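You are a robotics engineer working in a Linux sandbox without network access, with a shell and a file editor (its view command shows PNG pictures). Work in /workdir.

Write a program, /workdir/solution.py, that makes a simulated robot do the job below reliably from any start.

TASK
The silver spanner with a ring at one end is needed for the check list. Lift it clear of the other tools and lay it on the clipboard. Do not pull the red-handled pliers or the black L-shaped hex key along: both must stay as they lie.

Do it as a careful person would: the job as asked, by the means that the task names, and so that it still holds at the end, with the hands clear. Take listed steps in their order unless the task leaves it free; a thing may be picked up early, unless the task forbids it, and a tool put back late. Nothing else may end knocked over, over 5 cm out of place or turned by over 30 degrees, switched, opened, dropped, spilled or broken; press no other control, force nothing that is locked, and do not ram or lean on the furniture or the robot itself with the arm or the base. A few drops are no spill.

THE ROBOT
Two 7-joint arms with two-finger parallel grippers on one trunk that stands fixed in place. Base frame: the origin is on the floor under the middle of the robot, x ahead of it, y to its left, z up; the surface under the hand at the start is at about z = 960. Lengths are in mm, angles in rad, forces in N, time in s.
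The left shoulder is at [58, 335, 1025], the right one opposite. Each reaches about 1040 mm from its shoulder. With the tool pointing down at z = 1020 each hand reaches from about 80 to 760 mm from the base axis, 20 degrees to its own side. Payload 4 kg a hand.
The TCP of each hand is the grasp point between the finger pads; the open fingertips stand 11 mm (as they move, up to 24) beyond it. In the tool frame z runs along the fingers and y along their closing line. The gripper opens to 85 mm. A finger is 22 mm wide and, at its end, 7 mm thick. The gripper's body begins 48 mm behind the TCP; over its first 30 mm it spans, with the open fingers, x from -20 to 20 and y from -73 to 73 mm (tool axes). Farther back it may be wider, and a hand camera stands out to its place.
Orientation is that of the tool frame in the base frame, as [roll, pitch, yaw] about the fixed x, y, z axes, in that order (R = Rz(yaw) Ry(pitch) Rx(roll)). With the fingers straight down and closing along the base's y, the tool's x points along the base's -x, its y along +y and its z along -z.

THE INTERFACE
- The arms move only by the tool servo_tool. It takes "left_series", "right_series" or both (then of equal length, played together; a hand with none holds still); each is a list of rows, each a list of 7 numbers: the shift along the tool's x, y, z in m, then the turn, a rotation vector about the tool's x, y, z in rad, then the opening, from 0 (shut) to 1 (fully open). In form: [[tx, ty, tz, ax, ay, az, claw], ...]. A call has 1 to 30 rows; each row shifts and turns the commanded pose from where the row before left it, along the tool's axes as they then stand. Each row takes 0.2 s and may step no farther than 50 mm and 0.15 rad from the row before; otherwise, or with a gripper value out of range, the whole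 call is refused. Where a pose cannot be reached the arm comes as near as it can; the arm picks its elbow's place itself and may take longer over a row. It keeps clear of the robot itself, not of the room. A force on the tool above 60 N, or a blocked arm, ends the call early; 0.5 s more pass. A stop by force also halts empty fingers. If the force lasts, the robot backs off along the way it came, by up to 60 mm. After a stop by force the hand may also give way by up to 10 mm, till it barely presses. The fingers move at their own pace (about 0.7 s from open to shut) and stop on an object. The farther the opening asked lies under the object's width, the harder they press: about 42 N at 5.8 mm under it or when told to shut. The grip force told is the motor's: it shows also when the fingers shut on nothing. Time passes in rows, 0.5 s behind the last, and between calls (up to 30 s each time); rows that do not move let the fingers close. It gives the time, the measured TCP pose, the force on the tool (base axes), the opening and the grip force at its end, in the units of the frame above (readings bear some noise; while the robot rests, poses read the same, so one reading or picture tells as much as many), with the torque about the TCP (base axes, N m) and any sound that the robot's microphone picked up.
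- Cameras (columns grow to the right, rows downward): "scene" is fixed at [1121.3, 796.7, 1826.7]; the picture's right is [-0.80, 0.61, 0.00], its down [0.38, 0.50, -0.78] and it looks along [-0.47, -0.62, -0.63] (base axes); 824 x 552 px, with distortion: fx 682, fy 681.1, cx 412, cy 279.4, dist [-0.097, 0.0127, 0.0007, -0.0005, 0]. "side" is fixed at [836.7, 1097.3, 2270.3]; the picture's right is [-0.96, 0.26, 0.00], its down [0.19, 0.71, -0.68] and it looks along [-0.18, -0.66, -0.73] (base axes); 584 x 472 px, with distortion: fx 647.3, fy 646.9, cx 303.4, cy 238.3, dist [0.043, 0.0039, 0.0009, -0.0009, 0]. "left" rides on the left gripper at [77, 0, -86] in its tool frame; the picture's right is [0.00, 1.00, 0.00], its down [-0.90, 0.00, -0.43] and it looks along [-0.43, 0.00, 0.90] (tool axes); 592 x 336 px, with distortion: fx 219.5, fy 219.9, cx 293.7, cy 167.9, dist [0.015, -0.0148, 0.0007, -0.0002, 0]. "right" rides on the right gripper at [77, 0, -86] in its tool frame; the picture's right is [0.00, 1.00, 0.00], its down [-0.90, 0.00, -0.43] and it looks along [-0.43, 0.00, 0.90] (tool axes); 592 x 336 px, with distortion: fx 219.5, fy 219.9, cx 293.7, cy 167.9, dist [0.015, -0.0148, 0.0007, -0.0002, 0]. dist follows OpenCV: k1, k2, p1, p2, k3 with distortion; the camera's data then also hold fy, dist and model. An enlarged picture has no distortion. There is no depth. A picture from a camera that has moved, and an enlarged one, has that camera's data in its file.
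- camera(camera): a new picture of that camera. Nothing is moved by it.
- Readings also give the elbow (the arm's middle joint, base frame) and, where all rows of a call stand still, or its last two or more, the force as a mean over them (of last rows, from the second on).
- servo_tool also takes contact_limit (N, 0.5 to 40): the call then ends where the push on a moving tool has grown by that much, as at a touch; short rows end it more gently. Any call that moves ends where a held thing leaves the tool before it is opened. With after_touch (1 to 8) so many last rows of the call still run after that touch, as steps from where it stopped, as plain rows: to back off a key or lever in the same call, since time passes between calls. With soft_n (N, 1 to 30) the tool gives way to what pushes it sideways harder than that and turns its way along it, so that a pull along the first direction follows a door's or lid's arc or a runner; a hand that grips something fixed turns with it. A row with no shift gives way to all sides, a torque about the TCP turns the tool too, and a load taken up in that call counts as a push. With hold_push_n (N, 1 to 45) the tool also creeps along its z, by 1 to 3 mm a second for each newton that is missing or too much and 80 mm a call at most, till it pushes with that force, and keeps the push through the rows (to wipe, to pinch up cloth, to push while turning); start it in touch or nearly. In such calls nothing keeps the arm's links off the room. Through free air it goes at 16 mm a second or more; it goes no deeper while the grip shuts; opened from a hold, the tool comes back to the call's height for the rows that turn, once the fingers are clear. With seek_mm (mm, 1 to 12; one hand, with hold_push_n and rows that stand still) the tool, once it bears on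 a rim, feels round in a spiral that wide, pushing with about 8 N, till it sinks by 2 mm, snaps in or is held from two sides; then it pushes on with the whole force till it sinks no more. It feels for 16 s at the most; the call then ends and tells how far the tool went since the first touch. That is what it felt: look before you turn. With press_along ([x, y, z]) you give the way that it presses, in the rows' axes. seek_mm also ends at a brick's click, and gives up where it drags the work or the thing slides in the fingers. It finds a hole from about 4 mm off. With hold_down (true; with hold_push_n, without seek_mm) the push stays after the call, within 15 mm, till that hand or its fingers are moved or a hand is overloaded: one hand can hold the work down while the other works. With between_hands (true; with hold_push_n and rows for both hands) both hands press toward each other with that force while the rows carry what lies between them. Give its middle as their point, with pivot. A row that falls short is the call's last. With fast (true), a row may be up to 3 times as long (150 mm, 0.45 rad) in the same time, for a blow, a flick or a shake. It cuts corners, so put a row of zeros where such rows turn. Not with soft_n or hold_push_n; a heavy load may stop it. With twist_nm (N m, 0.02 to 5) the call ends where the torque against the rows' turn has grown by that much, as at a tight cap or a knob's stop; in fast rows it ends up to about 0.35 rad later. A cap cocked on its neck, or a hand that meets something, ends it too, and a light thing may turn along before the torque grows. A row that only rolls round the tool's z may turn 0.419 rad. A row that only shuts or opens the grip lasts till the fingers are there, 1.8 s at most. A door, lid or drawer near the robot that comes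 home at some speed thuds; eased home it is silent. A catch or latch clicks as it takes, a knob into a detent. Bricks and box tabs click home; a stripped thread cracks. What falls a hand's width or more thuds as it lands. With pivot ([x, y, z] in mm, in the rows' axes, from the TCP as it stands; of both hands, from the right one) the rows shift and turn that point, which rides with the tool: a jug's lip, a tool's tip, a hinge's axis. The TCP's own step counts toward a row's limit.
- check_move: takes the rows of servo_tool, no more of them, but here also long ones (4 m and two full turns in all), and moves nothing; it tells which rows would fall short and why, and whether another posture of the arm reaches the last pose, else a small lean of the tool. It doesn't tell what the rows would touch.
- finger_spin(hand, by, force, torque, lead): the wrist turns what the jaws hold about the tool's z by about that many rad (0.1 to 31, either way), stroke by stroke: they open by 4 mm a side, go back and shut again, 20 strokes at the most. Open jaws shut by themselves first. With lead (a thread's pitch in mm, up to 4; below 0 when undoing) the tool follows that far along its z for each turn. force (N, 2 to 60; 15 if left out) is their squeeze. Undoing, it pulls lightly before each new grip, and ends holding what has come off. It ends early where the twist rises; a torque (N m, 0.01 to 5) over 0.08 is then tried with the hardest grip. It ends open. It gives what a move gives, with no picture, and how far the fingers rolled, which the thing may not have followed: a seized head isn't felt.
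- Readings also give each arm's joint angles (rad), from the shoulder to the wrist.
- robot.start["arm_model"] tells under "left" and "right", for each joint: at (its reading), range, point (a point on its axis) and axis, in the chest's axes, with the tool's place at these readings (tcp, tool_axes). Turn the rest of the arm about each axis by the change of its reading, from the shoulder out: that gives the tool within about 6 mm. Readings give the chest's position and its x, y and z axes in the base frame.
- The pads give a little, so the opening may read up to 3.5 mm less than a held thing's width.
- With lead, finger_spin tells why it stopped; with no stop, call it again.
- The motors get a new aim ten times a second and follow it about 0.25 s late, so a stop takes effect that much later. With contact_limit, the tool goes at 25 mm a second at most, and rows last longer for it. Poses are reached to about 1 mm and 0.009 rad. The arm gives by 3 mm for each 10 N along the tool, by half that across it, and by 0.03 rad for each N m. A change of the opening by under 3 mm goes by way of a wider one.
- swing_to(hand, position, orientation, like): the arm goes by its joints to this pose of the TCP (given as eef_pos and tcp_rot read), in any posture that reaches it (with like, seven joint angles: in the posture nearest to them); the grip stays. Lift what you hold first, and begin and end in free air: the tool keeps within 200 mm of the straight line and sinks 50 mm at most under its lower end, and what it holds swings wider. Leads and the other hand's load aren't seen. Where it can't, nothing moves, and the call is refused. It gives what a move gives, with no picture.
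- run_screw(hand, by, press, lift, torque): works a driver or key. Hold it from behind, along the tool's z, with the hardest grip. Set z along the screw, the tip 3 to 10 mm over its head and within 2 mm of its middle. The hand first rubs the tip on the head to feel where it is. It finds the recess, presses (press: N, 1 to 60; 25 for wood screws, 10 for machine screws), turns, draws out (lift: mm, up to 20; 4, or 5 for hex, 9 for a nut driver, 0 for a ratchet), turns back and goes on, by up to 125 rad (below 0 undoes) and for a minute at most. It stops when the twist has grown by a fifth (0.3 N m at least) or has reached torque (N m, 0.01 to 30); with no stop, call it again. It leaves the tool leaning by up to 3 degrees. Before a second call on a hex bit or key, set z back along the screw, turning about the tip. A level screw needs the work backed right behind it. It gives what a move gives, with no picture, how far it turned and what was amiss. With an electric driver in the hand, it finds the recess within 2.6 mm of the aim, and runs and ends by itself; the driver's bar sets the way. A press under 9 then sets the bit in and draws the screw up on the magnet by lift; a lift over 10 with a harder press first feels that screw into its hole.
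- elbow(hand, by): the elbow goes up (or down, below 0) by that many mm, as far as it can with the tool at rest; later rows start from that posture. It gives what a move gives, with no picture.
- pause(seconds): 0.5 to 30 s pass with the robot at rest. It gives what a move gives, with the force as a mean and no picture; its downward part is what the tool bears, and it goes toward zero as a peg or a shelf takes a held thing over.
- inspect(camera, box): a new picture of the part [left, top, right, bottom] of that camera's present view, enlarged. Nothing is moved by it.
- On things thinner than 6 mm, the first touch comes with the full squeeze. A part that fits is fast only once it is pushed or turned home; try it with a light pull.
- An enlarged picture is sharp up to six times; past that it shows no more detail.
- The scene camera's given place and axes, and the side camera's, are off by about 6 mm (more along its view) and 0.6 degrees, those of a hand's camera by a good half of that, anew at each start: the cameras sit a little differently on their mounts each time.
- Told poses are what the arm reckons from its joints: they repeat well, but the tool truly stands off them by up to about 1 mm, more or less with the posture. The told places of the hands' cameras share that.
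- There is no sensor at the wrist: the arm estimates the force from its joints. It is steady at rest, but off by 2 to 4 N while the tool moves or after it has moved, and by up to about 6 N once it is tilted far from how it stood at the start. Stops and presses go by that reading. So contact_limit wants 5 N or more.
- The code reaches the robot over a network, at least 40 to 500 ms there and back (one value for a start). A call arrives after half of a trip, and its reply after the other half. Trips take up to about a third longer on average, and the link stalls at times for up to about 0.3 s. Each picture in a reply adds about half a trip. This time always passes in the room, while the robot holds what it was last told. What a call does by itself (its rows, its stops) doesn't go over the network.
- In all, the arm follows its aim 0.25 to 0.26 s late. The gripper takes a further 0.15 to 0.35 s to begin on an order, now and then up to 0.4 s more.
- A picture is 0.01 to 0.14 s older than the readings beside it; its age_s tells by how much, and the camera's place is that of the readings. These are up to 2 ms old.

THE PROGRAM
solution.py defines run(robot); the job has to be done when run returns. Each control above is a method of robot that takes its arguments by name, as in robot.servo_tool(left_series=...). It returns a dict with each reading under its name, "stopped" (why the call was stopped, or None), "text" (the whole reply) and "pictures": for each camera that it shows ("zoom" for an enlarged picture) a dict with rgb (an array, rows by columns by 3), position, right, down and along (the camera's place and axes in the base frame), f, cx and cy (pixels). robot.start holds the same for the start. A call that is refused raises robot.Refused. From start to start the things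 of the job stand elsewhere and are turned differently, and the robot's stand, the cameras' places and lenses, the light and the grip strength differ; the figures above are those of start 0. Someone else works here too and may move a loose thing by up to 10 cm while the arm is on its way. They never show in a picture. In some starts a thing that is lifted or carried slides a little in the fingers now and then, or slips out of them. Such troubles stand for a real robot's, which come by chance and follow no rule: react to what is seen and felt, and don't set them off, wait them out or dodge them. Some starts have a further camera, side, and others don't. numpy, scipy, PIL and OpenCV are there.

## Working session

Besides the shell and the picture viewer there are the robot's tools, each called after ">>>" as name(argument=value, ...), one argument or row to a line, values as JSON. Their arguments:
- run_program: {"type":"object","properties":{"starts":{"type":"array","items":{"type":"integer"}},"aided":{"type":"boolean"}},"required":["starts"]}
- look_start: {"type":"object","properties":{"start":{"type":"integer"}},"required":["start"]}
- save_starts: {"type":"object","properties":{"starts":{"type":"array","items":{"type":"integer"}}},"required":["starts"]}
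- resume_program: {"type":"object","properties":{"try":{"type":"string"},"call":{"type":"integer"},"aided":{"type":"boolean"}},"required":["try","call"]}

Start 0 reads:
t: 0.0
left_eef_pos: [401.7, 223.3, 1141.2]
left_tcp_rot: [-3.141, 0.0, -3.14]
left_force: [0.0, 0.0, 0.0]
left_moment: [0.0, 0.0, 0.0]
left_width: 85.2
left_finger_force: 0.0
left_joint angles: [-0.37, 0.169, -0.812, 1.424, 0.122, 1.6, 2.71]
left_elbow: [119.0, 361.0, 1440.1]
right_eef_pos: [370.8, -62.8, 1140.3]
right_tcp_rot: [-3.14, 0.0, -3.141]
right_force: [0.0, 0.0, 0.0]
right_moment: [0.0, 0.0, 0.0]
right_width: 85.2
right_finger_force: 0.1
right_joint angles: [0.679, 0.232, -0.038, 1.29, 0.01, 1.621, 2.424]
right_elbow: [138.8, -273.9, 1433.9]
chest position: [0.1, 0.0, 1024.9]
chest axes: [[1.0, 0.0, 0.0], [0.0, 1.0, 0.0], [0.0, 0.0, 1.0]]
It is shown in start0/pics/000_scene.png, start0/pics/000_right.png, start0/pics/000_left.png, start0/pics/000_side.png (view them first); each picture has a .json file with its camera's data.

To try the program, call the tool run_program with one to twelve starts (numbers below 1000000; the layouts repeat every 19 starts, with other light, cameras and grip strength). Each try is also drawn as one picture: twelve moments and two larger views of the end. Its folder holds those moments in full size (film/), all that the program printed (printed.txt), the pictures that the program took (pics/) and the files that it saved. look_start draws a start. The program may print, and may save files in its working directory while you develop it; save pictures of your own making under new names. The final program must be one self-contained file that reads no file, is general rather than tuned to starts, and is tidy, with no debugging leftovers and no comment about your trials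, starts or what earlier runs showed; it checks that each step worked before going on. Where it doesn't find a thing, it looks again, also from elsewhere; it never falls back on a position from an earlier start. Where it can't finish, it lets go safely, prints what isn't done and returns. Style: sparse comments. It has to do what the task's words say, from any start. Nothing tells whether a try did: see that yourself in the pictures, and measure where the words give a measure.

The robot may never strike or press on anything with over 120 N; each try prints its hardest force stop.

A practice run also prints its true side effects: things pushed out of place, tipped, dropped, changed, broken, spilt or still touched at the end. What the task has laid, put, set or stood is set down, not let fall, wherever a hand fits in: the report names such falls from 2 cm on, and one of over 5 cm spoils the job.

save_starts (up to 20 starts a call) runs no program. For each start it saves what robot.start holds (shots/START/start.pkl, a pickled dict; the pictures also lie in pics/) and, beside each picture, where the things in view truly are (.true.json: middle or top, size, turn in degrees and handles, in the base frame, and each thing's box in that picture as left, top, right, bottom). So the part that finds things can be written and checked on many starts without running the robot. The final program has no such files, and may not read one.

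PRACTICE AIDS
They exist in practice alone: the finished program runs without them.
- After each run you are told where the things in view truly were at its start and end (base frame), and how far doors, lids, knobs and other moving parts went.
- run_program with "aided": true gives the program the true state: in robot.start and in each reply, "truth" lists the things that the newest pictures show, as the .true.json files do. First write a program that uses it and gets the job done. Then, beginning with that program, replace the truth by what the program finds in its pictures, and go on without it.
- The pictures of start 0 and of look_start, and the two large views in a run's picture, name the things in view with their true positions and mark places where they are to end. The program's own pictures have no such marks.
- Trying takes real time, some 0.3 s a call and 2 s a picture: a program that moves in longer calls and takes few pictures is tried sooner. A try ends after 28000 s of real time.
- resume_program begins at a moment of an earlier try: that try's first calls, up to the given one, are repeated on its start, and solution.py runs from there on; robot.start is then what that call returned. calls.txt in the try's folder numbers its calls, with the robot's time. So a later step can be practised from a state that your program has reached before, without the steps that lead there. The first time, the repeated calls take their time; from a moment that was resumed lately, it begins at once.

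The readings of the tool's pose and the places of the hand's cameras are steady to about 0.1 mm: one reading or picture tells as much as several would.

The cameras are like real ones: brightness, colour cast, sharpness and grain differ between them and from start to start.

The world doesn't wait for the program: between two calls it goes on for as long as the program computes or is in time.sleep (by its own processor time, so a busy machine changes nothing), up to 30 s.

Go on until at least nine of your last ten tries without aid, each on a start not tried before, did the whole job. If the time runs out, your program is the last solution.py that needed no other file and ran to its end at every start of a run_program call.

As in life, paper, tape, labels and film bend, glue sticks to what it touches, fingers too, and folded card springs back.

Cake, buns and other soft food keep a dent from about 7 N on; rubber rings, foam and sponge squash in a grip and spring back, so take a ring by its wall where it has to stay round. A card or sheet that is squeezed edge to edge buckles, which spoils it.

```bash
cd /workdir; ls -laR . | head -50; cat start0/pics/*.json; nproc; free -g; python3 -V; python3 -c "import cv2, scipy, numpy; print(cv2.__version__, scipy.__version__, numpy.__version__)"; pip list 2>/dev/null
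```

```text
.:
total 16
drwxr-xr-x  4 agent agent 4096 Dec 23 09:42 .
drwxr-xr-x 22 root  root  4096 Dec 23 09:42 ..
drwxr-xr-x  2 agent agent 4096 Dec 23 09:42 pics
drwxr-xr-x  3 agent agent 4096 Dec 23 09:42 start0

./pics:
total 8
drwxr-xr-x 2 agent agent 4096 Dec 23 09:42 .
drwxr-xr-x 4 agent agent 4096 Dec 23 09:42 ..

./start0:
total 12
drwxr-xr-x 3 agent agent 4096 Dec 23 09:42 .
drwxr-xr-x 4 agent agent 4096 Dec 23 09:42 ..
drwxr-xr-x 2 agent agent 4096 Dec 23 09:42 pics

./start0/pics:
total 1456
drwxr-xr-x 2 agent agent   4096 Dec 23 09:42 .
drwxr-xr-x 3 agent agent   4096 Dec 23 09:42 ..
-rw-r--r-- 1 agent agent    273 Jan  1  1970 000_left.json
-rw-r--r-- 1 agent agent 298703 Jan  1  1970 000_left.png
-rw-r--r-- 1 agent agent    273 Jan  1  1970 000_right.json
-rw-r--r-- 1 agent agent 287456 Jan  1  1970 000_right.png
-rw-r--r-- 1 agent agent    272 Jan  1  1970 000_scene.json
-rw-r--r-- 1 agent agent 503170 Jan  1  1970 000_scene.png
-rw-r--r-- 1 agent agent    272 Jan  1  1970 000_side.json
-rw-r--r-- 1 agent agent 370772 Jan  1  1970 000_side.png
{"position": [324.1, 224.0, 1227.0], "right": [-0.0009, 1.0, -0.0009], "down": [0.9019, 0.0012, 0.4319], "along": [0.4319, -0.0003, -0.9019], "f": 219.5, "cx": 293.7, "cy": 167.9, "fy": 219.9, "dist": [0.015, -0.0148, 0.0007, -0.0002, 0], "model": "radial", "age_s": 0.029}{"position": [295.1, -62.8, 1227.7], "right": [0.0009, 1.0, -0.0017], "down": [0.9023, -0.0002, 0.4312], "along": [0.4312, -0.0019, -0.9023], "f": 219.5, "cx": 293.7, "cy": 167.9, "fy": 219.9, "dist": [0.015, -0.0148, 0.0007, -0.0002, 0], "model": "radial", "age_s": 0.028}{"position": [1121.3, 796.7, 1826.7], "right": [-0.7957, 0.6057, 0.0], "down": [0.38, 0.4992, -0.7787], "along": [-0.4717, -0.6196, -0.6274], "f": 682.0, "cx": 412.0, "cy": 279.4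, "fy": 681.1, "dist": [-0.097, 0.0127, 0.0007, -0.0005, 0], "model": "radial", "age_s": 0.05}{"position": [836.7, 1097.3, 2270.3], "right": [-0.9643, 0.2649, 0.0], "down": [0.1944, 0.7076, -0.6794], "along": [-0.18, -0.6551, -0.7338], "f": 647.3, "cx": 303.4, "cy": 238.3, "fy": 646.9, "dist": [0.043, 0.0039, 0.0009, -0.0009, 0], "model": "radial", "age_s": 0.063}2
               total        used        free      shared  buff/cache   available
Mem:               3           0           3           0           0           3
Swap:              0           0           0
Python 3.13.15
4.12.0 1.16.1 2.3.5
```

View /workdir/start0/pics/000_scene.png

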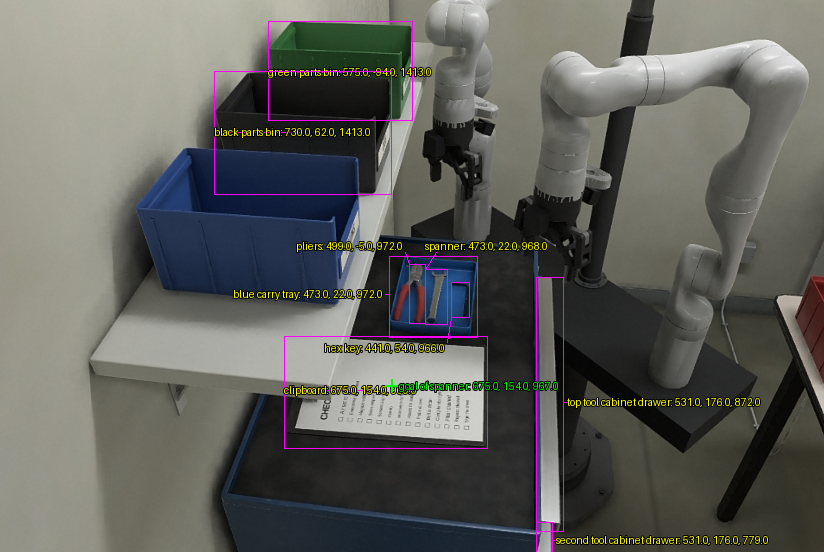

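View /workdir/start0/pics/000_right.png

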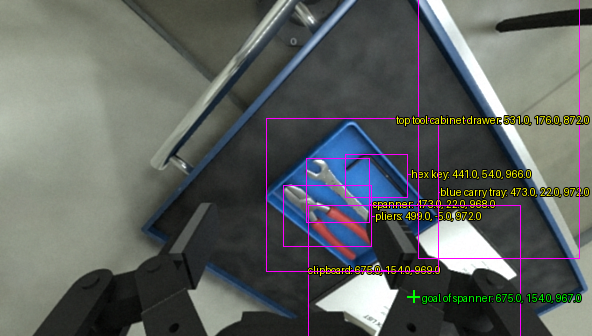

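View /workdir/start0/pics/000_left.png

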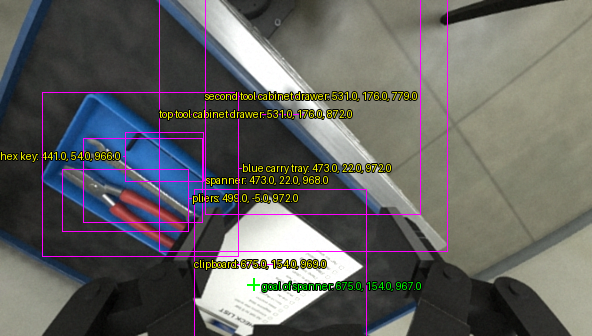

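View /workdir/start0/pics/000_side.png

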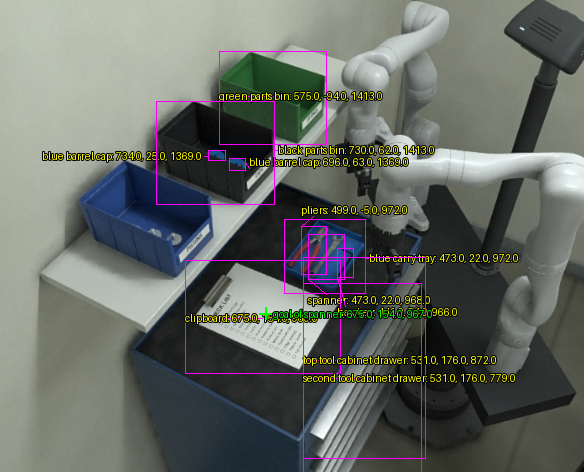

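>>> save_starts(
  starts=[0,1,2,3,4,5,6,7,8,9,10,11,12,13,14,15,16,17,18],
)

```text
shots/0: start.pkl, pics/000_scene.true.json, pics/000_right.true.json, pics/000_left.true.json, pics/000_side.true.json
shots/1: start.pkl, pics/000_scene.true.json, pics/000_right.true.json, pics/000_left.true.json, pics/000_side.true.json
shots/2: start.pkl, pics/000_scene.true.json, pics/000_right.true.json, pics/000_left.true.json, pics/000_side.true.json
shots/3: start.pkl, pics/000_scene.true.json, pics/000_right.true.json, pics/000_left.true.json, pics/000_side.true.json
shots/4: start.pkl, pics/000_scene.true.json, pics/000_right.true.json, pics/000_left.true.json, pics/000_side.true.json
shots/5: start.pkl, pics/000_scene.true.json, pics/000_right.true.json, pics/000_left.true.json, pics/000_side.true.json
shots/6: start.pkl, pics/000_scene.true.json, pics/000_right.true.json, pics/000_left.true.json, pics/000_side.true.json
shots/7: start.pkl, pics/000_scene.true.json, pics/000_right.true.json, pics/000_left.true.json, pics/000_side.true.json
shots/8: start.pkl, pics/000_scene.true.json, pics/000_right.true.json, pics/000_left.true.json, pics/000_side.true.json
shots/9: start.pkl, pics/000_scene.true.json, pics/000_right.true.json, pics/000_left.true.json, pics/000_side.true.json
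shots/10: start.pkl, pics/000_scene.true.json, pics/000_right.true.json, pics/000_left.true.json, pics/000_side.true.json
shots/11: start.pkl, pics/000_scene.true.json, pics/000_right.true.json, pics/000_left.true.json, pics/000_side.true.json
shots/12: start.pkl, pics/000_scene.true.json, pics/000_right.true.json, pics/000_left.true.json, pics/000_side.true.json
shots/13: start.pkl, pics/000_scene.true.json, pics/000_right.true.json, pics/000_left.true.json, pics/000_side.true.json
shots/14: start.pkl, pics/000_scene.true.json, pics/000_right.true.json, pics/000_left.true.json, pics/000_side.true.json
shots/15: start.pkl, pics/000_scene.true.json, pics/000_right.true.json, pics/000_left.true.json, pics/000_side.true.json
shots/16: start.pkl, pics/000_scene.true.json, pics/000_right.true.json, pics/000_left.true.json, pics/000_side.true.json
shots/17: start.pkl, pics/000_scene.true.json, pics/000_right.true.json, pics/000_left.true.json, pics/000_side.true.json
shots/18: start.pkl, pics/000_scene.true.json, pics/000_right.true.json, pics/000_left.true.json, pics/000_side.true.json
```

```bash
cd /workdir; ls shots/0 shots/0/pics; cat shots/0/pics/000_scene.true.json; echo; python3 -c "
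import pickle
s=pickle.load(open('shots/0/start.pkl','rb'))
for k,v in s.items():
    if k=='pictures':
        for c,p in v.items(): print(c,{a:(b if a!='rgb' else b.shape) for a,b in p.items()})
    else: print(k,repr(v))
"
```

```text
shots/0:
pics
start.pkl

shots/0/pics:
000_left.json
000_left.png
000_left.true.json
000_right.json
000_right.png
000_right.true.json
000_scene.json
000_scene.png
000_scene.true.json
000_side.json
000_side.png
000_side.true.json
{"time_s": 0.0, "things": [{"name": "spanner", "centre": [473.0, 22.0, 968.0], "size": [174.0, 30.0, 9.0], "yaw": -135.0, "tilt": 1, "foot_top_z": [962.0, 973.0], "handles": [[472.0, 22.0, 968.0]], "box": [425, 269, 447, 324]}, {"name": "clipboard", "centre": [675.0, 154.0, 969.0], "size": [228.0, 320.0, 18.0], "yaw": -133.0, "tilt": 0, "foot_top_z": [960.0, 978.0], "box": [284, 336, 487, 448]}, {"name": "pliers", "centre": [499.0, -5.0, 972.0], "size": [173.0, 40.0, 16.0], "yaw": -135.0, "tilt": 1, "foot_top_z": [962.0, 981.0], "handles": [[532.0, 18.0, 971.0]], "box": [409, 264, 425, 323]}, {"name": "hex key", "centre": [441.0, 54.0, 966.0], "size": [95.0, 36.0, 5.0], "yaw": -135.0, "tilt": 0, "foot_top_z": [964.0, 969.0], "handles": [[437.0, 71.0, 966.0]], "box": [451, 282, 469, 317]}, {"name": "blue carry tray", "centre": [473.0, 22.0, 972.0], "size": [200.0, 150.0, 25.0], "yaw": -135.0, "tilt": 0, "foot_top_z": [960.0, 985.0], "box": [389, 256, 477, 337]}, {"name": "top tool cabinet drawer", "centre": [531.0, 176.0, 872.0], "handles": [[416.0, 291.0, 912.0]], "moves": "slides", "axis": [-0.71, 0.71, 0.0], "now": 0.0, "shut_open": [0.0, 375.0], "box": [536, 277, 563, 531]}, {"name": "green parts bin", "centre": [575.0, -94.0, 1413.0], "size": [128.0, 200.0, 106.0], "yaw": -135.0, "tilt": 0, "foot_top_z": [1360.0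, 1466.0], "handles": [[506.0, -25.0, 1415.0]], "box": [268, 21, 412, 120]}, {"name": "second tool cabinet drawer", "centre": [531.0, 176.0, 779.0], "handles": [[416.0, 291.0, 819.0]], "moves": "slides", "axis": [-0.71, 0.71, 0.0], "now": 0.0, "shut_open": [0.0, 375.0], "box": [536, 522, 552, 563]}, {"name": "blue barrel cap", "centre": [696.0, 63.0, 1369.0], "size": [39.0, 39.0, 11.0], "yaw": 135.0, "tilt": 0, "foot_top_z": [1363.0, 1374.0]}, {"name": "blue barrel cap", "centre": [734.0, 25.0, 1369.0], "size": [39.0, 39.0, 11.0], "yaw": 135.0, "tilt": 0, "foot_top_z": [1363.0, 1374.0]}, {"name": "black parts bin", "centre": [730.0, 62.0, 1413.0], "size": [128.0, 200.0, 106.0], "yaw": -135.0, "tilt": 0, "foot_top_z": [1360.0, 1466.0], "handles": [[662.0, 130.0, 1415.0]], "box": [214, 71, 391, 194]}]}
stopped None
text 't: 0.0\nleft_eef_pos: [401.7, 223.3, 1141.2]\nleft_tcp_rot: [-3.141, 0.0, -3.14]\nleft_force: [0.0, 0.0, 0.0]\nleft_moment: [0.0, 0.0, 0.0]\nleft_width: 85.2\nleft_finger_force: 0.0\nleft_joint angles: [-0.37, 0.169, -0.812, 1.424, 0.122, 1.6, 2.71]\nleft_elbow: [119.0, 361.0, 1440.1]\nright_eef_pos: [370.8, -62.8, 1140.3]\nright_tcp_rot: [-3.14, 0.0, -3.141]\nright_force: [0.0, 0.0, 0.0]\nright_moment: [0.0, 0.0, 0.0]\nright_width: 85.2\nright_finger_force: 0.1\nright_joint angles: [0.679, 0.232, -0.038, 1.29, 0.01, 1.621, 2.424]\nright_elbow: [138.8, -273.9, 1433.9]\nchest position: [0.1, 0.0, 1024.9]\nchest axes: [[1.0, 0.0, 0.0], [0.0, 1.0, 0.0], [0.0, 0.0, 1.0]]'
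t 0.0
left_eef_pos [401.7, 223.3, 1141.2]
left_tcp_rot [-3.141, 0.0, -3.14]
left_force [0.0, 0.0, 0.0]
left_moment [0.0, 0.0, 0.0]
left_width 85.2
left_finger_force 0.0
left_joint angles [-0.37, 0.169, -0.812, 1.424, 0.122, 1.6, 2.71]
left_elbow [119.0, 361.0, 1440.1]
right_eef_pos [370.8, -62.8, 1140.3]
right_tcp_rot [-3.14, 0.0, -3.141]
right_force [0.0, 0.0, 0.0]
right_moment [0.0, 0.0, 0.0]
right_width 85.2
right_finger_force 0.1
right_joint angles [0.679, 0.232, -0.038, 1.29, 0.01, 1.621, 2.424]
right_elbow [138.8, -273.9, 1433.9]
chest position [0.1, 0.0, 1024.9]
chest axes [[1.0, 0.0, 0.0], [0.0, 1.0, 0.0], [0.0, 0.0, 1.0]]
scene {'position': array([1121.3,  796.7, 1826.7]), 'right': array([-0.7957,  0.6057,  0.    ]), 'down': array([ 0.38  ,  0.4992, -0.7787]), 'along': array([-0.4717, -0.6196, -0.6274]), 'f': 682.0, 'cx': 412.0, 'cy': 279.4, 'fy': 681.1, 'dist': array([-0.097 ,  0.0127,  0.0007, -0.0005,  0.    ]), 'model': 'radial', 'age_s': 0.05, 'rgb': (552, 824, 3)}
right {'position': array([ 295.1,  -62.8, 1227.7]), 'right': array([ 9.0e-04,  1.0e+00, -1.7e-03]), 'down': array([ 9.023e-01, -2.000e-04,  4.312e-01]), 'along': array([ 0.4312, -0.0019, -0.9023]), 'f': 219.5, 'cx': 293.7, 'cy': 167.9, 'fy': 219.9, 'dist': array([ 0.015 , -0.0148,  0.0007, -0.0002,  0.    ]), 'model': 'radial', 'age_s': 0.028, 'rgb': (336, 592, 3)}
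left {'position': array([ 324.1,  224. , 1227. ]), 'right': array([-9.e-04,  1.e+00, -9.e-04]), 'down': array([0.9019, 0.0012, 0.4319]), 'along': array([ 4.319e-01, -3.000e-04, -9.019e-01]), 'f': 219.5, 'cx': 293.7, 'cy': 167.9, 'fy': 219.9, 'dist': array([ 0.015 , -0.0148,  0.0007, -0.0002,  0.    ]), 'model': 'radial', 'age_s': 0.029, 'rgb': (336, 592, 3)}
side {'position': array([ 836.7, 1097.3, 2270.3]), 'right': array([-0.9643,  0.2649,  0.    ]), 'down': array([ 0.1944,  0.7076, -0.6794]), 'along': array([-0.18  , -0.6551, -0.7338]), 'f': 647.3, 'cx': 303.4, 'cy': 238.3, 'fy': 646.9, 'dist': array([ 0.043 ,  0.0039,  0.0009, -0.0009,  0.    ]), 'model': 'radial', 'age_s': 0.063, 'rgb': (472, 584, 3)}
arm_model {'left': {'at': [-0.37053, 0.16842, -0.8121, 1.42384, 0.12182, 1.60047, 2.70997], 'range': [[-3.05433, 3.05433], [-2.19911, 2.19911], [-3.05433, 3.05433], [0.03491, 2.53073], [-3.05433, 3.05433], [-2.04204, 2.04204], [-3.05433, 3.05433]], 'point': [[60.0, 330.0, -128.4], [58.1, 335.0, 0.0], [88.6, 353.7, 207.4], [118.8, 360.8, 415.6], [305.5, 268.1, 422.6], [401.6, 223.7, 425.8], [401.6, 223.5, 258.4]], 'axis': [[0.0, 0.0, -1.0], [-0.3622, 0.9321, 0.0], [0.1563, 0.0607, 0.9858], [0.4177, 0.9004, -0.1217], [0.9083, -0.4172, 0.0302], [0.4174, 0.9087, -0.0001], [0.0004, -0.0004, -1.0]], 'slides': [False, False, False, False, False, False, False], 'tcp': [401.7, 223.4, 116.3], 'tool_axes': [[-1.0, -0.0009, -0.0004], [-0.0009, 1.0, -0.0004], [0.0004, -0.0004, -1.0]]}, 'right': {'at': [0.67858, 0.23248, -0.03927, 1.28945, 0.00977, 1.62089, 2.42479], 'range': [[-3.05433, 3.05433], [-2.19911, 2.19911], [-3.05433, 3.05433], [0.03491, 2.53073], [-3.05433, 3.05433], [-2.04204, 2.04204], [-3.05433, 3.05433]], 'point': [[60.0, -330.0, -128.4], [63.4, -334.2, 0.0], [105.1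, -308.7, 204.7], [138.6, -273.5, 409.5], [291.5, -132.0, 419.8], [371.1, -62.4, 425.0], [371.0, -62.5, 257.5]], 'axis': [[0.0, 0.0, 1.0], [-0.6277, 0.7785, 0.0], [-0.1793, -0.1446, -0.9731], [-0.6569, 0.7539, 0.009], [-0.7533, -0.6558, -0.0491], [-0.6566, 0.7543, -0.0007], [0.0003, 0.0012, 1.0]], 'slides': [False, False, False, False, False, False, False], 'tcp': [370.9, -62.6, 115.5], 'tool_axes': [[-1.0, 0.0006, 0.0003], [0.0006, 1.0, -0.0012], [-0.0003, -0.0012, -1.0]]}}
```

```bash
cd /workdir; python3 -c "
import pickle,json,glob
for i in range(19):
    s=pickle.load(open(f'shots/{i}/start.pkl','rb'))
    T={}
    for f in glob.glob(f'shots/{i}/pics/*.true.json'):
        for t in json.load(open(f))['things']: T[t['name']]=t
    print(i,s['left_eef_pos'],s['right_eef_pos'],s['left_tcp_rot'],list(s['pictures']),s['pictures']['scene']['position'])
    for n,t in T.items():
        if 'drawer' in n or 'cap' in n: continue
        print('    ',n,t['centre'],t.get('size'),t.get('yaw'),t.get('tilt'),t.get('foot_top_z'))
"
python3 -c "
from PIL import Image
for k in range(2):
  for cam,(w,h),nc,per in (('scene',(618,414),3,10),):
    im=Image.new('RGB',(w*nc,h*4))
    for j,i in enumerate(range(k*10,min(19,k*10+10))):
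        im.paste(Image.open(f'shots/{i}/pics/000_{cam}.png').resize((w,h)),((j%nc)*w,(j//nc)*h))
    im.save(f'/tmp/m_{cam}{k}.png')
"
```

```text
0 [401.7, 223.3, 1141.2] [370.8, -62.8, 1140.3] [-3.141, 0.0, -3.14] ['scene', 'right', 'left', 'side'] [1121.3  796.7 1826.7]
     spanner [473.0, 22.0, 968.0] [174.0, 30.0, 9.0] -135.0 1 [962.0, 973.0]
     clipboard [675.0, 154.0, 969.0] [228.0, 320.0, 18.0] -133.0 0 [960.0, 978.0]
     pliers [499.0, -5.0, 972.0] [173.0, 40.0, 16.0] -135.0 1 [962.0, 981.0]
     hex key [441.0, 54.0, 966.0] [95.0, 36.0, 5.0] -135.0 0 [964.0, 969.0]
     blue carry tray [473.0, 22.0, 972.0] [200.0, 150.0, 25.0] -135.0 0 [960.0, 985.0]
     green parts bin [575.0, -94.0, 1413.0] [128.0, 200.0, 106.0] -135.0 0 [1360.0, 1466.0]
     black parts bin [730.0, 62.0, 1413.0] [128.0, 200.0, 106.0] -135.0 0 [1360.0, 1466.0]
1 [372.2, 270.4, 1197.4] [372.2, -57.3, 1140.8] [-3.142, 0.0, 3.142] ['scene', 'right', 'left', 'side'] [ 822.6  768.3 1578.9]
     spanner [465.0, 30.0, 968.0] [174.0, 30.0, 9.0] -135.0 1 [962.0, 973.0]
     clipboard [668.0, 240.0, 969.0] [228.0, 320.0, 18.0] -139.0 0 [960.0, 978.0]
     pliers [491.0, 3.0, 972.0] [173.0, 40.0, 16.0] -135.0 1 [962.0, 981.0]
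     hex key [433.0, 62.0, 966.0] [95.0, 36.0, 5.0] -135.0 0 [964.0, 969.0]
     blue carry tray [466.0, 30.0, 972.0] [200.0, 150.0, 25.0] -135.0 0 [960.0, 985.0]
     green parts bin [575.0, -94.0, 1413.0] [128.0, 200.0, 106.0] -135.0 0 [1360.0, 1466.0]
2 [375.4, 264.9, 1206.9] [368.0, -77.7, 1140.9] [3.142, 0.0, 3.14] ['scene', 'right', 'left', 'side'] [1037.8  691.4 1601.9]
     spanner [487.0, 8.0, 968.0] [174.0, 30.0, 9.0] -135.0 1 [962.0, 973.0]
     clipboard [734.0, 235.0, 969.0] [228.0, 320.0, 18.0] 33.0 0 [960.0, 978.0]
     pliers [513.0, -19.0, 972.0] [173.0, 40.0, 16.0] -135.0 1 [962.0, 981.0]
     hex key [455.0, 40.0, 966.0] [95.0, 36.0, 5.0] -135.0 0 [964.0, 969.0]
     blue carry tray [488.0, 8.0, 972.0] [200.0, 150.0, 25.0] -135.0 0 [960.0, 985.0]
     green parts bin [575.0, -94.0, 1413.0] [128.0, 200.0, 106.0] -135.0 0 [1360.0, 1466.0]
3 [364.5, 280.1, 1178.0] [375.9, -15.6, 1177.9] [3.141, 0.002, 3.14] ['scene', 'right', 'left', 'side'] [1193.6  730.2 1926.6]
     spanner [411.0, 84.0, 968.0] [174.0, 30.0, 9.0] -135.0 1 [962.0, 973.0]
     clipboard [665.0, 254.0, 969.0] [228.0, 320.0, 18.0] 135.0 0 [960.0, 978.0]
     pliers [436.0, 57.0, 972.0] [173.0, 40.0, 16.0] -135.0 1 [962.0, 981.0]
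     hex key [379.0, 116.0, 966.0] [95.0, 36.0, 5.0] -135.0 0 [964.0, 969.0]
     blue carry tray [411.0, 84.0, 972.0] [200.0, 150.0, 25.0] -135.0 0 [960.0, 985.0]
     green parts bin [575.0, -94.0, 1413.0] [128.0, 200.0, 106.0] -135.0 0 [1360.0, 1466.0]
     black parts bin [730.0, 62.0, 1413.0] [128.0, 200.0, 106.0] -135.0 0 [1360.0, 1466.0]
4 [371.2, 62.3, 1140.4] [320.6, -196.9, 1239.1] [-3.142, 0.0, 3.14] ['scene', 'right', 'left', 'side'] [ 894.4 -795.6 1519.3]
     spanner [768.0, -293.0, 968.0] [174.0, 30.0, 9.0] -45.0 1 [962.0, 973.0]
     clipboard [642.0, 37.0, 969.0] [228.0, 320.0, 18.0] -40.0 0 [960.0, 978.0]
     pliers [795.0, -267.0, 972.0] [173.0, 40.0, 16.0] -45.0 1 [962.0, 981.0]
     hex key [736.0, -325.0, 966.0] [95.0, 36.0, 5.0] -45.0 0 [964.0, 969.0]
     blue parts bin [631.0, 179.0, 1413.0] [128.0, 200.0, 106.0] -45.0 0 [1360.0, 1466.0]
5 [311.3, 338.2, 1233.8] [363.3, -258.0, 1129.0] [3.142, 0.0, -3.141] ['scene', 'right', 'left', 'side'] [ 668.4  827.8 1829.9]
     spanner [457.0, 160.0, 968.0] [174.0, 30.0, 9.0] -135.0 1 [962.0, 973.0]
     clipboard [733.0, 316.0, 969.0] [228.0, 320.0, 18.0] 6.0 0 [960.0, 978.0]
     pliers [482.0, 133.0, 972.0] [173.0, 40.0, 16.0] -135.0 1 [962.0, 981.0]
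     hex key [425.0, 192.0, 966.0] [95.0, 36.0, 5.0] -135.0 0 [964.0, 969.0]
     blue carry tray [457.0, 160.0, 972.0] [200.0, 150.0, 25.0] -135.0 0 [960.0, 985.0]
     push-in hose coupling [609.0, 45.0, 1368.0] [36.0, 10.0, 10.0] 130.0 0 [1363.0, 1373.0]
6 [401.8, 222.9, 1141.0] [373.5, -49.7, 1173.9] [-3.141, 0.0, -3.141] ['scene', 'right', 'left', 'side'] [ 792.1  687.1 1677.6]
     spanner [376.0, 8.0, 968.0] [174.0, 30.0, 9.0] -135.0 1 [962.0, 973.0]
     clipboard [653.0, 182.0, 969.0] [228.0, 320.0, 18.0] -35.0 0 [960.0, 978.0]
     pliers [402.0, -18.0, 972.0] [173.0, 40.0, 16.0] -135.0 1 [962.0, 981.0]
     hex key [344.0, 40.0, 966.0] [95.0, 36.0, 5.0] -135.0 0 [964.0, 969.0]
     blue carry tray [376.0, 8.0, 972.0] [200.0, 150.0, 25.0] -135.0 0 [960.0, 985.0]
     green parts bin [575.0, -94.0, 1413.0] [128.0, 200.0, 106.0] -135.0 0 [1360.0, 1466.0]
     black parts bin [730.0, 62.0, 1413.0] [128.0, 200.0, 106.0] -135.0 0 [1360.0, 1466.0]
7 [356.8, 290.8, 1198.6] [369.7, -68.7, 1141.1] [-3.141, 0.0, -3.142] ['scene', 'right', 'left', 'side'] [ 872.8  550.2 1815.3]
     spanner [428.0, 61.0, 968.0] [174.0, 30.0, 9.0] -135.0 1 [962.0, 973.0]
     clipboard [671.0, 272.0, 969.0] [228.0, 320.0, 18.0] 140.0 0 [960.0, 978.0]
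     pliers [454.0, 34.0, 972.0] [173.0, 40.0, 16.0] -135.0 1 [962.0, 981.0]
     hex key [397.0, 93.0, 966.0] [95.0, 36.0, 5.0] -135.0 0 [964.0, 969.0]
     blue carry tray [429.0, 61.0, 972.0] [200.0, 150.0, 25.0] -135.0 0 [960.0, 985.0]
     push-in hose coupling [613.0, -22.0, 1368.0] [36.0, 10.0, 10.0] 122.0 0 [1363.0, 1373.0]
     green parts bin [610.0, -59.0, 1413.0] [128.0, 200.0, 106.0] -135.0 0 [1360.0, 1466.0]
8 [275.1, 255.7, 1256.5] [375.8, -24.7, 1140.4] [3.138, -0.004, -3.135] ['scene', 'right', 'left', 'side'] [1170.9  830.7 1847.4]
     spanner [403.0, 92.0, 968.0] [174.0, 30.0, 9.0] -135.0 1 [962.0, 973.0]
     clipboard [658.0, 226.0, 969.0] [228.0, 320.0, 18.0] -128.0 0 [960.0, 978.0]
     pliers [428.0, 65.0, 972.0] [173.0, 40.0, 16.0] -135.0 1 [962.0, 981.0]
     hex key [371.0, 124.0, 966.0] [95.0, 36.0, 5.0] -135.0 0 [964.0, 969.0]
     blue carry tray [403.0, 92.0, 972.0] [200.0, 150.0, 25.0] -135.0 0 [960.0, 985.0]
     green parts bin [575.0, -94.0, 1413.0] [128.0, 200.0, 106.0] -135.0 0 [1360.0, 1466.0]
     black parts bin [730.0, 62.0, 1413.0] [128.0, 200.0, 106.0] -135.0 0 [1360.0, 1466.0]
9 [298.9, 228.3, 1246.9] [372.1, -53.0, 1140.5] [-3.14, 0.0, 3.141] ['scene', 'right', 'left', 'side'] [ 388.   807.8 1615.3]
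     spanner [397.0, 98.0, 968.0] [174.0, 30.0, 9.0] -135.0 1 [962.0, 973.0]
     clipboard [670.0, 193.0, 969.0] [228.0, 320.0, 18.0] 33.0 0 [960.0, 978.0]
     pliers [422.0, 71.0, 972.0] [173.0, 40.0, 16.0] -135.0 1 [962.0, 981.0]
     hex key [365.0, 130.0, 966.0] [95.0, 36.0, 5.0] -135.0 0 [964.0, 969.0]
     blue carry tray [397.0, 98.0, 972.0] [200.0, 150.0, 25.0] -135.0 0 [960.0, 985.0]
     green parts bin [575.0, -94.0, 1413.0] [128.0, 200.0, 106.0] -135.0 0 [1360.0, 1466.0]
10 [390.4, 244.1, 1141.1] [368.2, -77.7, 1183.8] [3.14, 0.002, -3.14] ['scene', 'right', 'left', 'side'] [ 802.1  623.6 1786.4]
     spanner [494.0, 1.0, 968.0] [174.0, 30.0, 9.0] -135.0 1 [962.0, 973.0]
     clipboard [695.0, 209.0, 969.0] [228.0, 320.0, 18.0] -164.0 0 [960.0, 978.0]
     pliers [520.0, -26.0, 972.0] [173.0, 40.0, 16.0] -135.0 1 [962.0, 981.0]
     hex key [462.0, 33.0, 966.0] [95.0, 36.0, 5.0] -135.0 0 [964.0, 969.0]
     blue carry tray [495.0, 1.0, 972.0] [200.0, 150.0, 25.0] -135.0 0 [960.0, 985.0]
     green parts bin [575.0, -94.0, 1413.0] [128.0, 200.0, 106.0] -135.0 0 [1360.0, 1466.0]
     black parts bin [730.0, 62.0, 1413.0] [128.0, 200.0, 106.0] -135.0 0 [1360.0, 1466.0]
11 [401.7, 224.1, 1141.2] [364.6, -93.0, 1141.2] [3.141, 0.001, -3.14] ['scene', 'right', 'left', 'side'] [1016.5  703.2 1585.9]
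     spanner [491.0, 4.0, 968.0] [174.0, 30.0, 9.0] -135.0 1 [962.0, 973.0]
     clipboard [750.0, 206.0, 969.0] [228.0, 320.0, 18.0] -122.0 0 [960.0, 978.0]
     pliers [516.0, -23.0, 972.0] [173.0, 40.0, 16.0] -135.0 1 [962.0, 981.0]
     hex key [459.0, 36.0, 966.0] [95.0, 36.0, 5.0] -135.0 0 [964.0, 969.0]
     blue carry tray [491.0, 4.0, 972.0] [200.0, 150.0, 25.0] -135.0 0 [960.0, 985.0]
     green parts bin [575.0, -94.0, 1413.0] [128.0, 200.0, 106.0] -135.0 0 [1360.0, 1466.0]
12 [371.9, 505.3, 1140.5] [376.6, -2.1, 1141.5] [-3.141, -0.002, -3.138] ['scene', 'right', 'left', 'side'] [1213.2  996.2 1797.1]
     spanner [399.0, 166.0, 968.0] [174.0, 30.0, 9.0] -135.0 1 [962.0, 973.0]
     clipboard [673.0, 347.0, 969.0] [228.0, 320.0, 18.0] 135.0 0 [960.0, 978.0]
     pliers [425.0, 139.0, 972.0] [173.0, 40.0, 16.0] -135.0 1 [962.0, 981.0]
     hex key [368.0, 198.0, 966.0] [95.0, 36.0, 5.0] -135.0 0 [964.0, 969.0]
     blue carry tray [400.0, 166.0, 972.0] [200.0, 150.0, 25.0] -135.0 0 [960.0, 985.0]
     green parts bin [575.0, -23.0, 1413.0] [128.0, 200.0, 106.0] -135.0 0 [1360.0, 1466.0]
13 [370.0, 272.5, 1177.2] [366.8, -83.3, 1190.6] [3.141, 0.0, 3.142] ['scene', 'right', 'left', 'side'] [ 634.6  827.5 1539.1]
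     spanner [486.0, 8.0, 968.0] [174.0, 30.0, 9.0] -135.0 1 [962.0, 973.0]
     clipboard [654.0, 207.0, 969.0] [228.0, 320.0, 18.0] 40.0 0 [960.0, 978.0]
     pliers [512.0, -18.0, 972.0] [173.0, 40.0, 16.0] -135.0 1 [962.0, 981.0]
     hex key [455.0, 40.0, 966.0] [95.0, 36.0, 5.0] -135.0 0 [964.0, 969.0]
     blue carry tray [487.0, 8.0, 972.0] [200.0, 150.0, 25.0] -135.0 0 [960.0, 985.0]
     green parts bin [575.0, -94.0, 1413.0] [128.0, 200.0, 106.0] -135.0 0 [1360.0, 1466.0]
     black parts bin [730.0, 62.0, 1413.0] [128.0, 200.0, 106.0] -135.0 0 [1360.0, 1466.0]
14 [396.0, 234.1, 1172.6] [365.0, -90.5, 1141.5] [3.14, 0.0, -3.14] ['scene', 'right', 'left', 'side'] [ 675.2  753.1 1668.2]
     spanner [416.0, 49.0, 968.0] [174.0, 30.0, 9.0] -135.0 1 [962.0, 973.0]
     clipboard [705.0, 183.0, 969.0] [228.0, 320.0, 18.0] -116.0 0 [960.0, 978.0]
     pliers [442.0, 22.0, 972.0] [173.0, 40.0, 16.0] -135.0 1 [962.0, 981.0]
     hex key [385.0, 81.0, 966.0] [95.0, 36.0, 5.0] -135.0 0 [964.0, 969.0]
     blue carry tray [417.0, 49.0, 972.0] [200.0, 150.0, 25.0] -135.0 0 [960.0, 985.0]
     green parts bin [610.0, -59.0, 1413.0] [128.0, 200.0, 106.0] -135.0 0 [1360.0, 1466.0]
15 [386.3, 249.1, 1192.6] [373.7, -335.0, 983.3] [3.142, 0.0, -3.141] ['scene', 'right', 'left', 'side'] [ 661.9  708.9 1777.1]
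     spanner [389.0, 21.0, 968.0] [174.0, 30.0, 9.0] -135.0 1 [962.0, 973.0]
     clipboard [673.0, 211.0, 969.0] [228.0, 320.0, 18.0] 169.0 0 [960.0, 978.0]
     pliers [414.0, -6.0, 972.0] [173.0, 40.0, 16.0] -135.0 1 [962.0, 981.0]
     hex key [357.0, 53.0, 966.0] [95.0, 36.0, 5.0] -135.0 0 [964.0, 969.0]
     blue carry tray [389.0, 21.0, 972.0] [200.0, 150.0, 25.0] -135.0 0 [960.0, 985.0]
     green parts bin [575.0, -94.0, 1413.0] [128.0, 200.0, 106.0] -135.0 0 [1360.0, 1466.0]
     black parts bin [730.0, 62.0, 1413.0] [128.0, 200.0, 106.0] -135.0 0 [1360.0, 1466.0]
16 [369.2, 273.5, 1165.4] [374.2, -38.0, 1141.2] [3.141, 0.0, 3.142] ['scene', 'right', 'left', 'side'] [ 898.7  774.3 1523.8]
     spanner [485.0, 10.0, 968.0] [174.0, 30.0, 9.0] -135.0 1 [962.0, 973.0]
     clipboard [670.0, 249.0, 969.0] [228.0, 320.0, 18.0] -140.0 0 [960.0, 978.0]
     pliers [511.0, -17.0, 972.0] [173.0, 40.0, 16.0] -135.0 1 [962.0, 981.0]
     hex key [453.0, 42.0, 966.0] [95.0, 36.0, 5.0] -135.0 0 [964.0, 969.0]
     blue carry tray [485.0, 10.0, 972.0] [200.0, 150.0, 25.0] -135.0 0 [960.0, 985.0]
     green parts bin [575.0, -94.0, 1413.0] [128.0, 200.0, 106.0] -135.0 0 [1360.0, 1466.0]
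17 [391.6, 421.1, 1141.1] [375.1, 19.1, 1221.9] [3.142, 0.002, 3.142] ['scene', 'right', 'left', 'side'] [ 940.6 1084.1 1874.2]
     spanner [401.0, 165.0, 968.0] [174.0, 30.0, 9.0] -135.0 1 [962.0, 973.0]
     clipboard [734.0, 263.0, 969.0] [228.0, 320.0, 18.0] -141.0 0 [960.0, 978.0]
     pliers [426.0, 138.0, 972.0] [173.0, 40.0, 16.0] -135.0 1 [962.0, 981.0]
     hex key [369.0, 197.0, 966.0] [95.0, 36.0, 5.0] -135.0 0 [964.0, 969.0]
     green parts bin [575.0, -23.0, 1413.0] [128.0, 200.0, 106.0] -135.0 0 [1360.0, 1466.0]
     blue carry tray [401.0, 165.0, 972.0] [200.0, 150.0, 25.0] -135.0 0 [960.0, 985.0]
     black parts bin [730.0, 132.0, 1413.0] [128.0, 200.0, 106.0] -135.0 0 [1360.0, 1466.0]
18 [378.2, 261.5, 1140.9] [369.9, -68.5, 1140.9] [3.141, 0.0, 3.142] ['scene', 'right', 'left', 'side'] [1016.9  670.1 1581.5]
     spanner [376.0, 8.0, 968.0] [174.0, 30.0, 9.0] -135.0 1 [962.0, 973.0]
     clipboard [689.0, 232.0, 969.0] [228.0, 320.0, 18.0] 135.0 0 [960.0, 978.0]
     pliers [402.0, -18.0, 972.0] [173.0, 40.0, 16.0] -135.0 1 [962.0, 981.0]
     hex key [344.0, 40.0, 966.0] [95.0, 36.0, 5.0] -135.0 0 [964.0, 969.0]
     blue carry tray [376.0, 8.0, 972.0] [200.0, 150.0, 25.0] -135.0 0 [960.0, 985.0]
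     green parts bin [575.0, -94.0, 1413.0] [128.0, 200.0, 106.0] -135.0 0 [1360.0, 1466.0]
```

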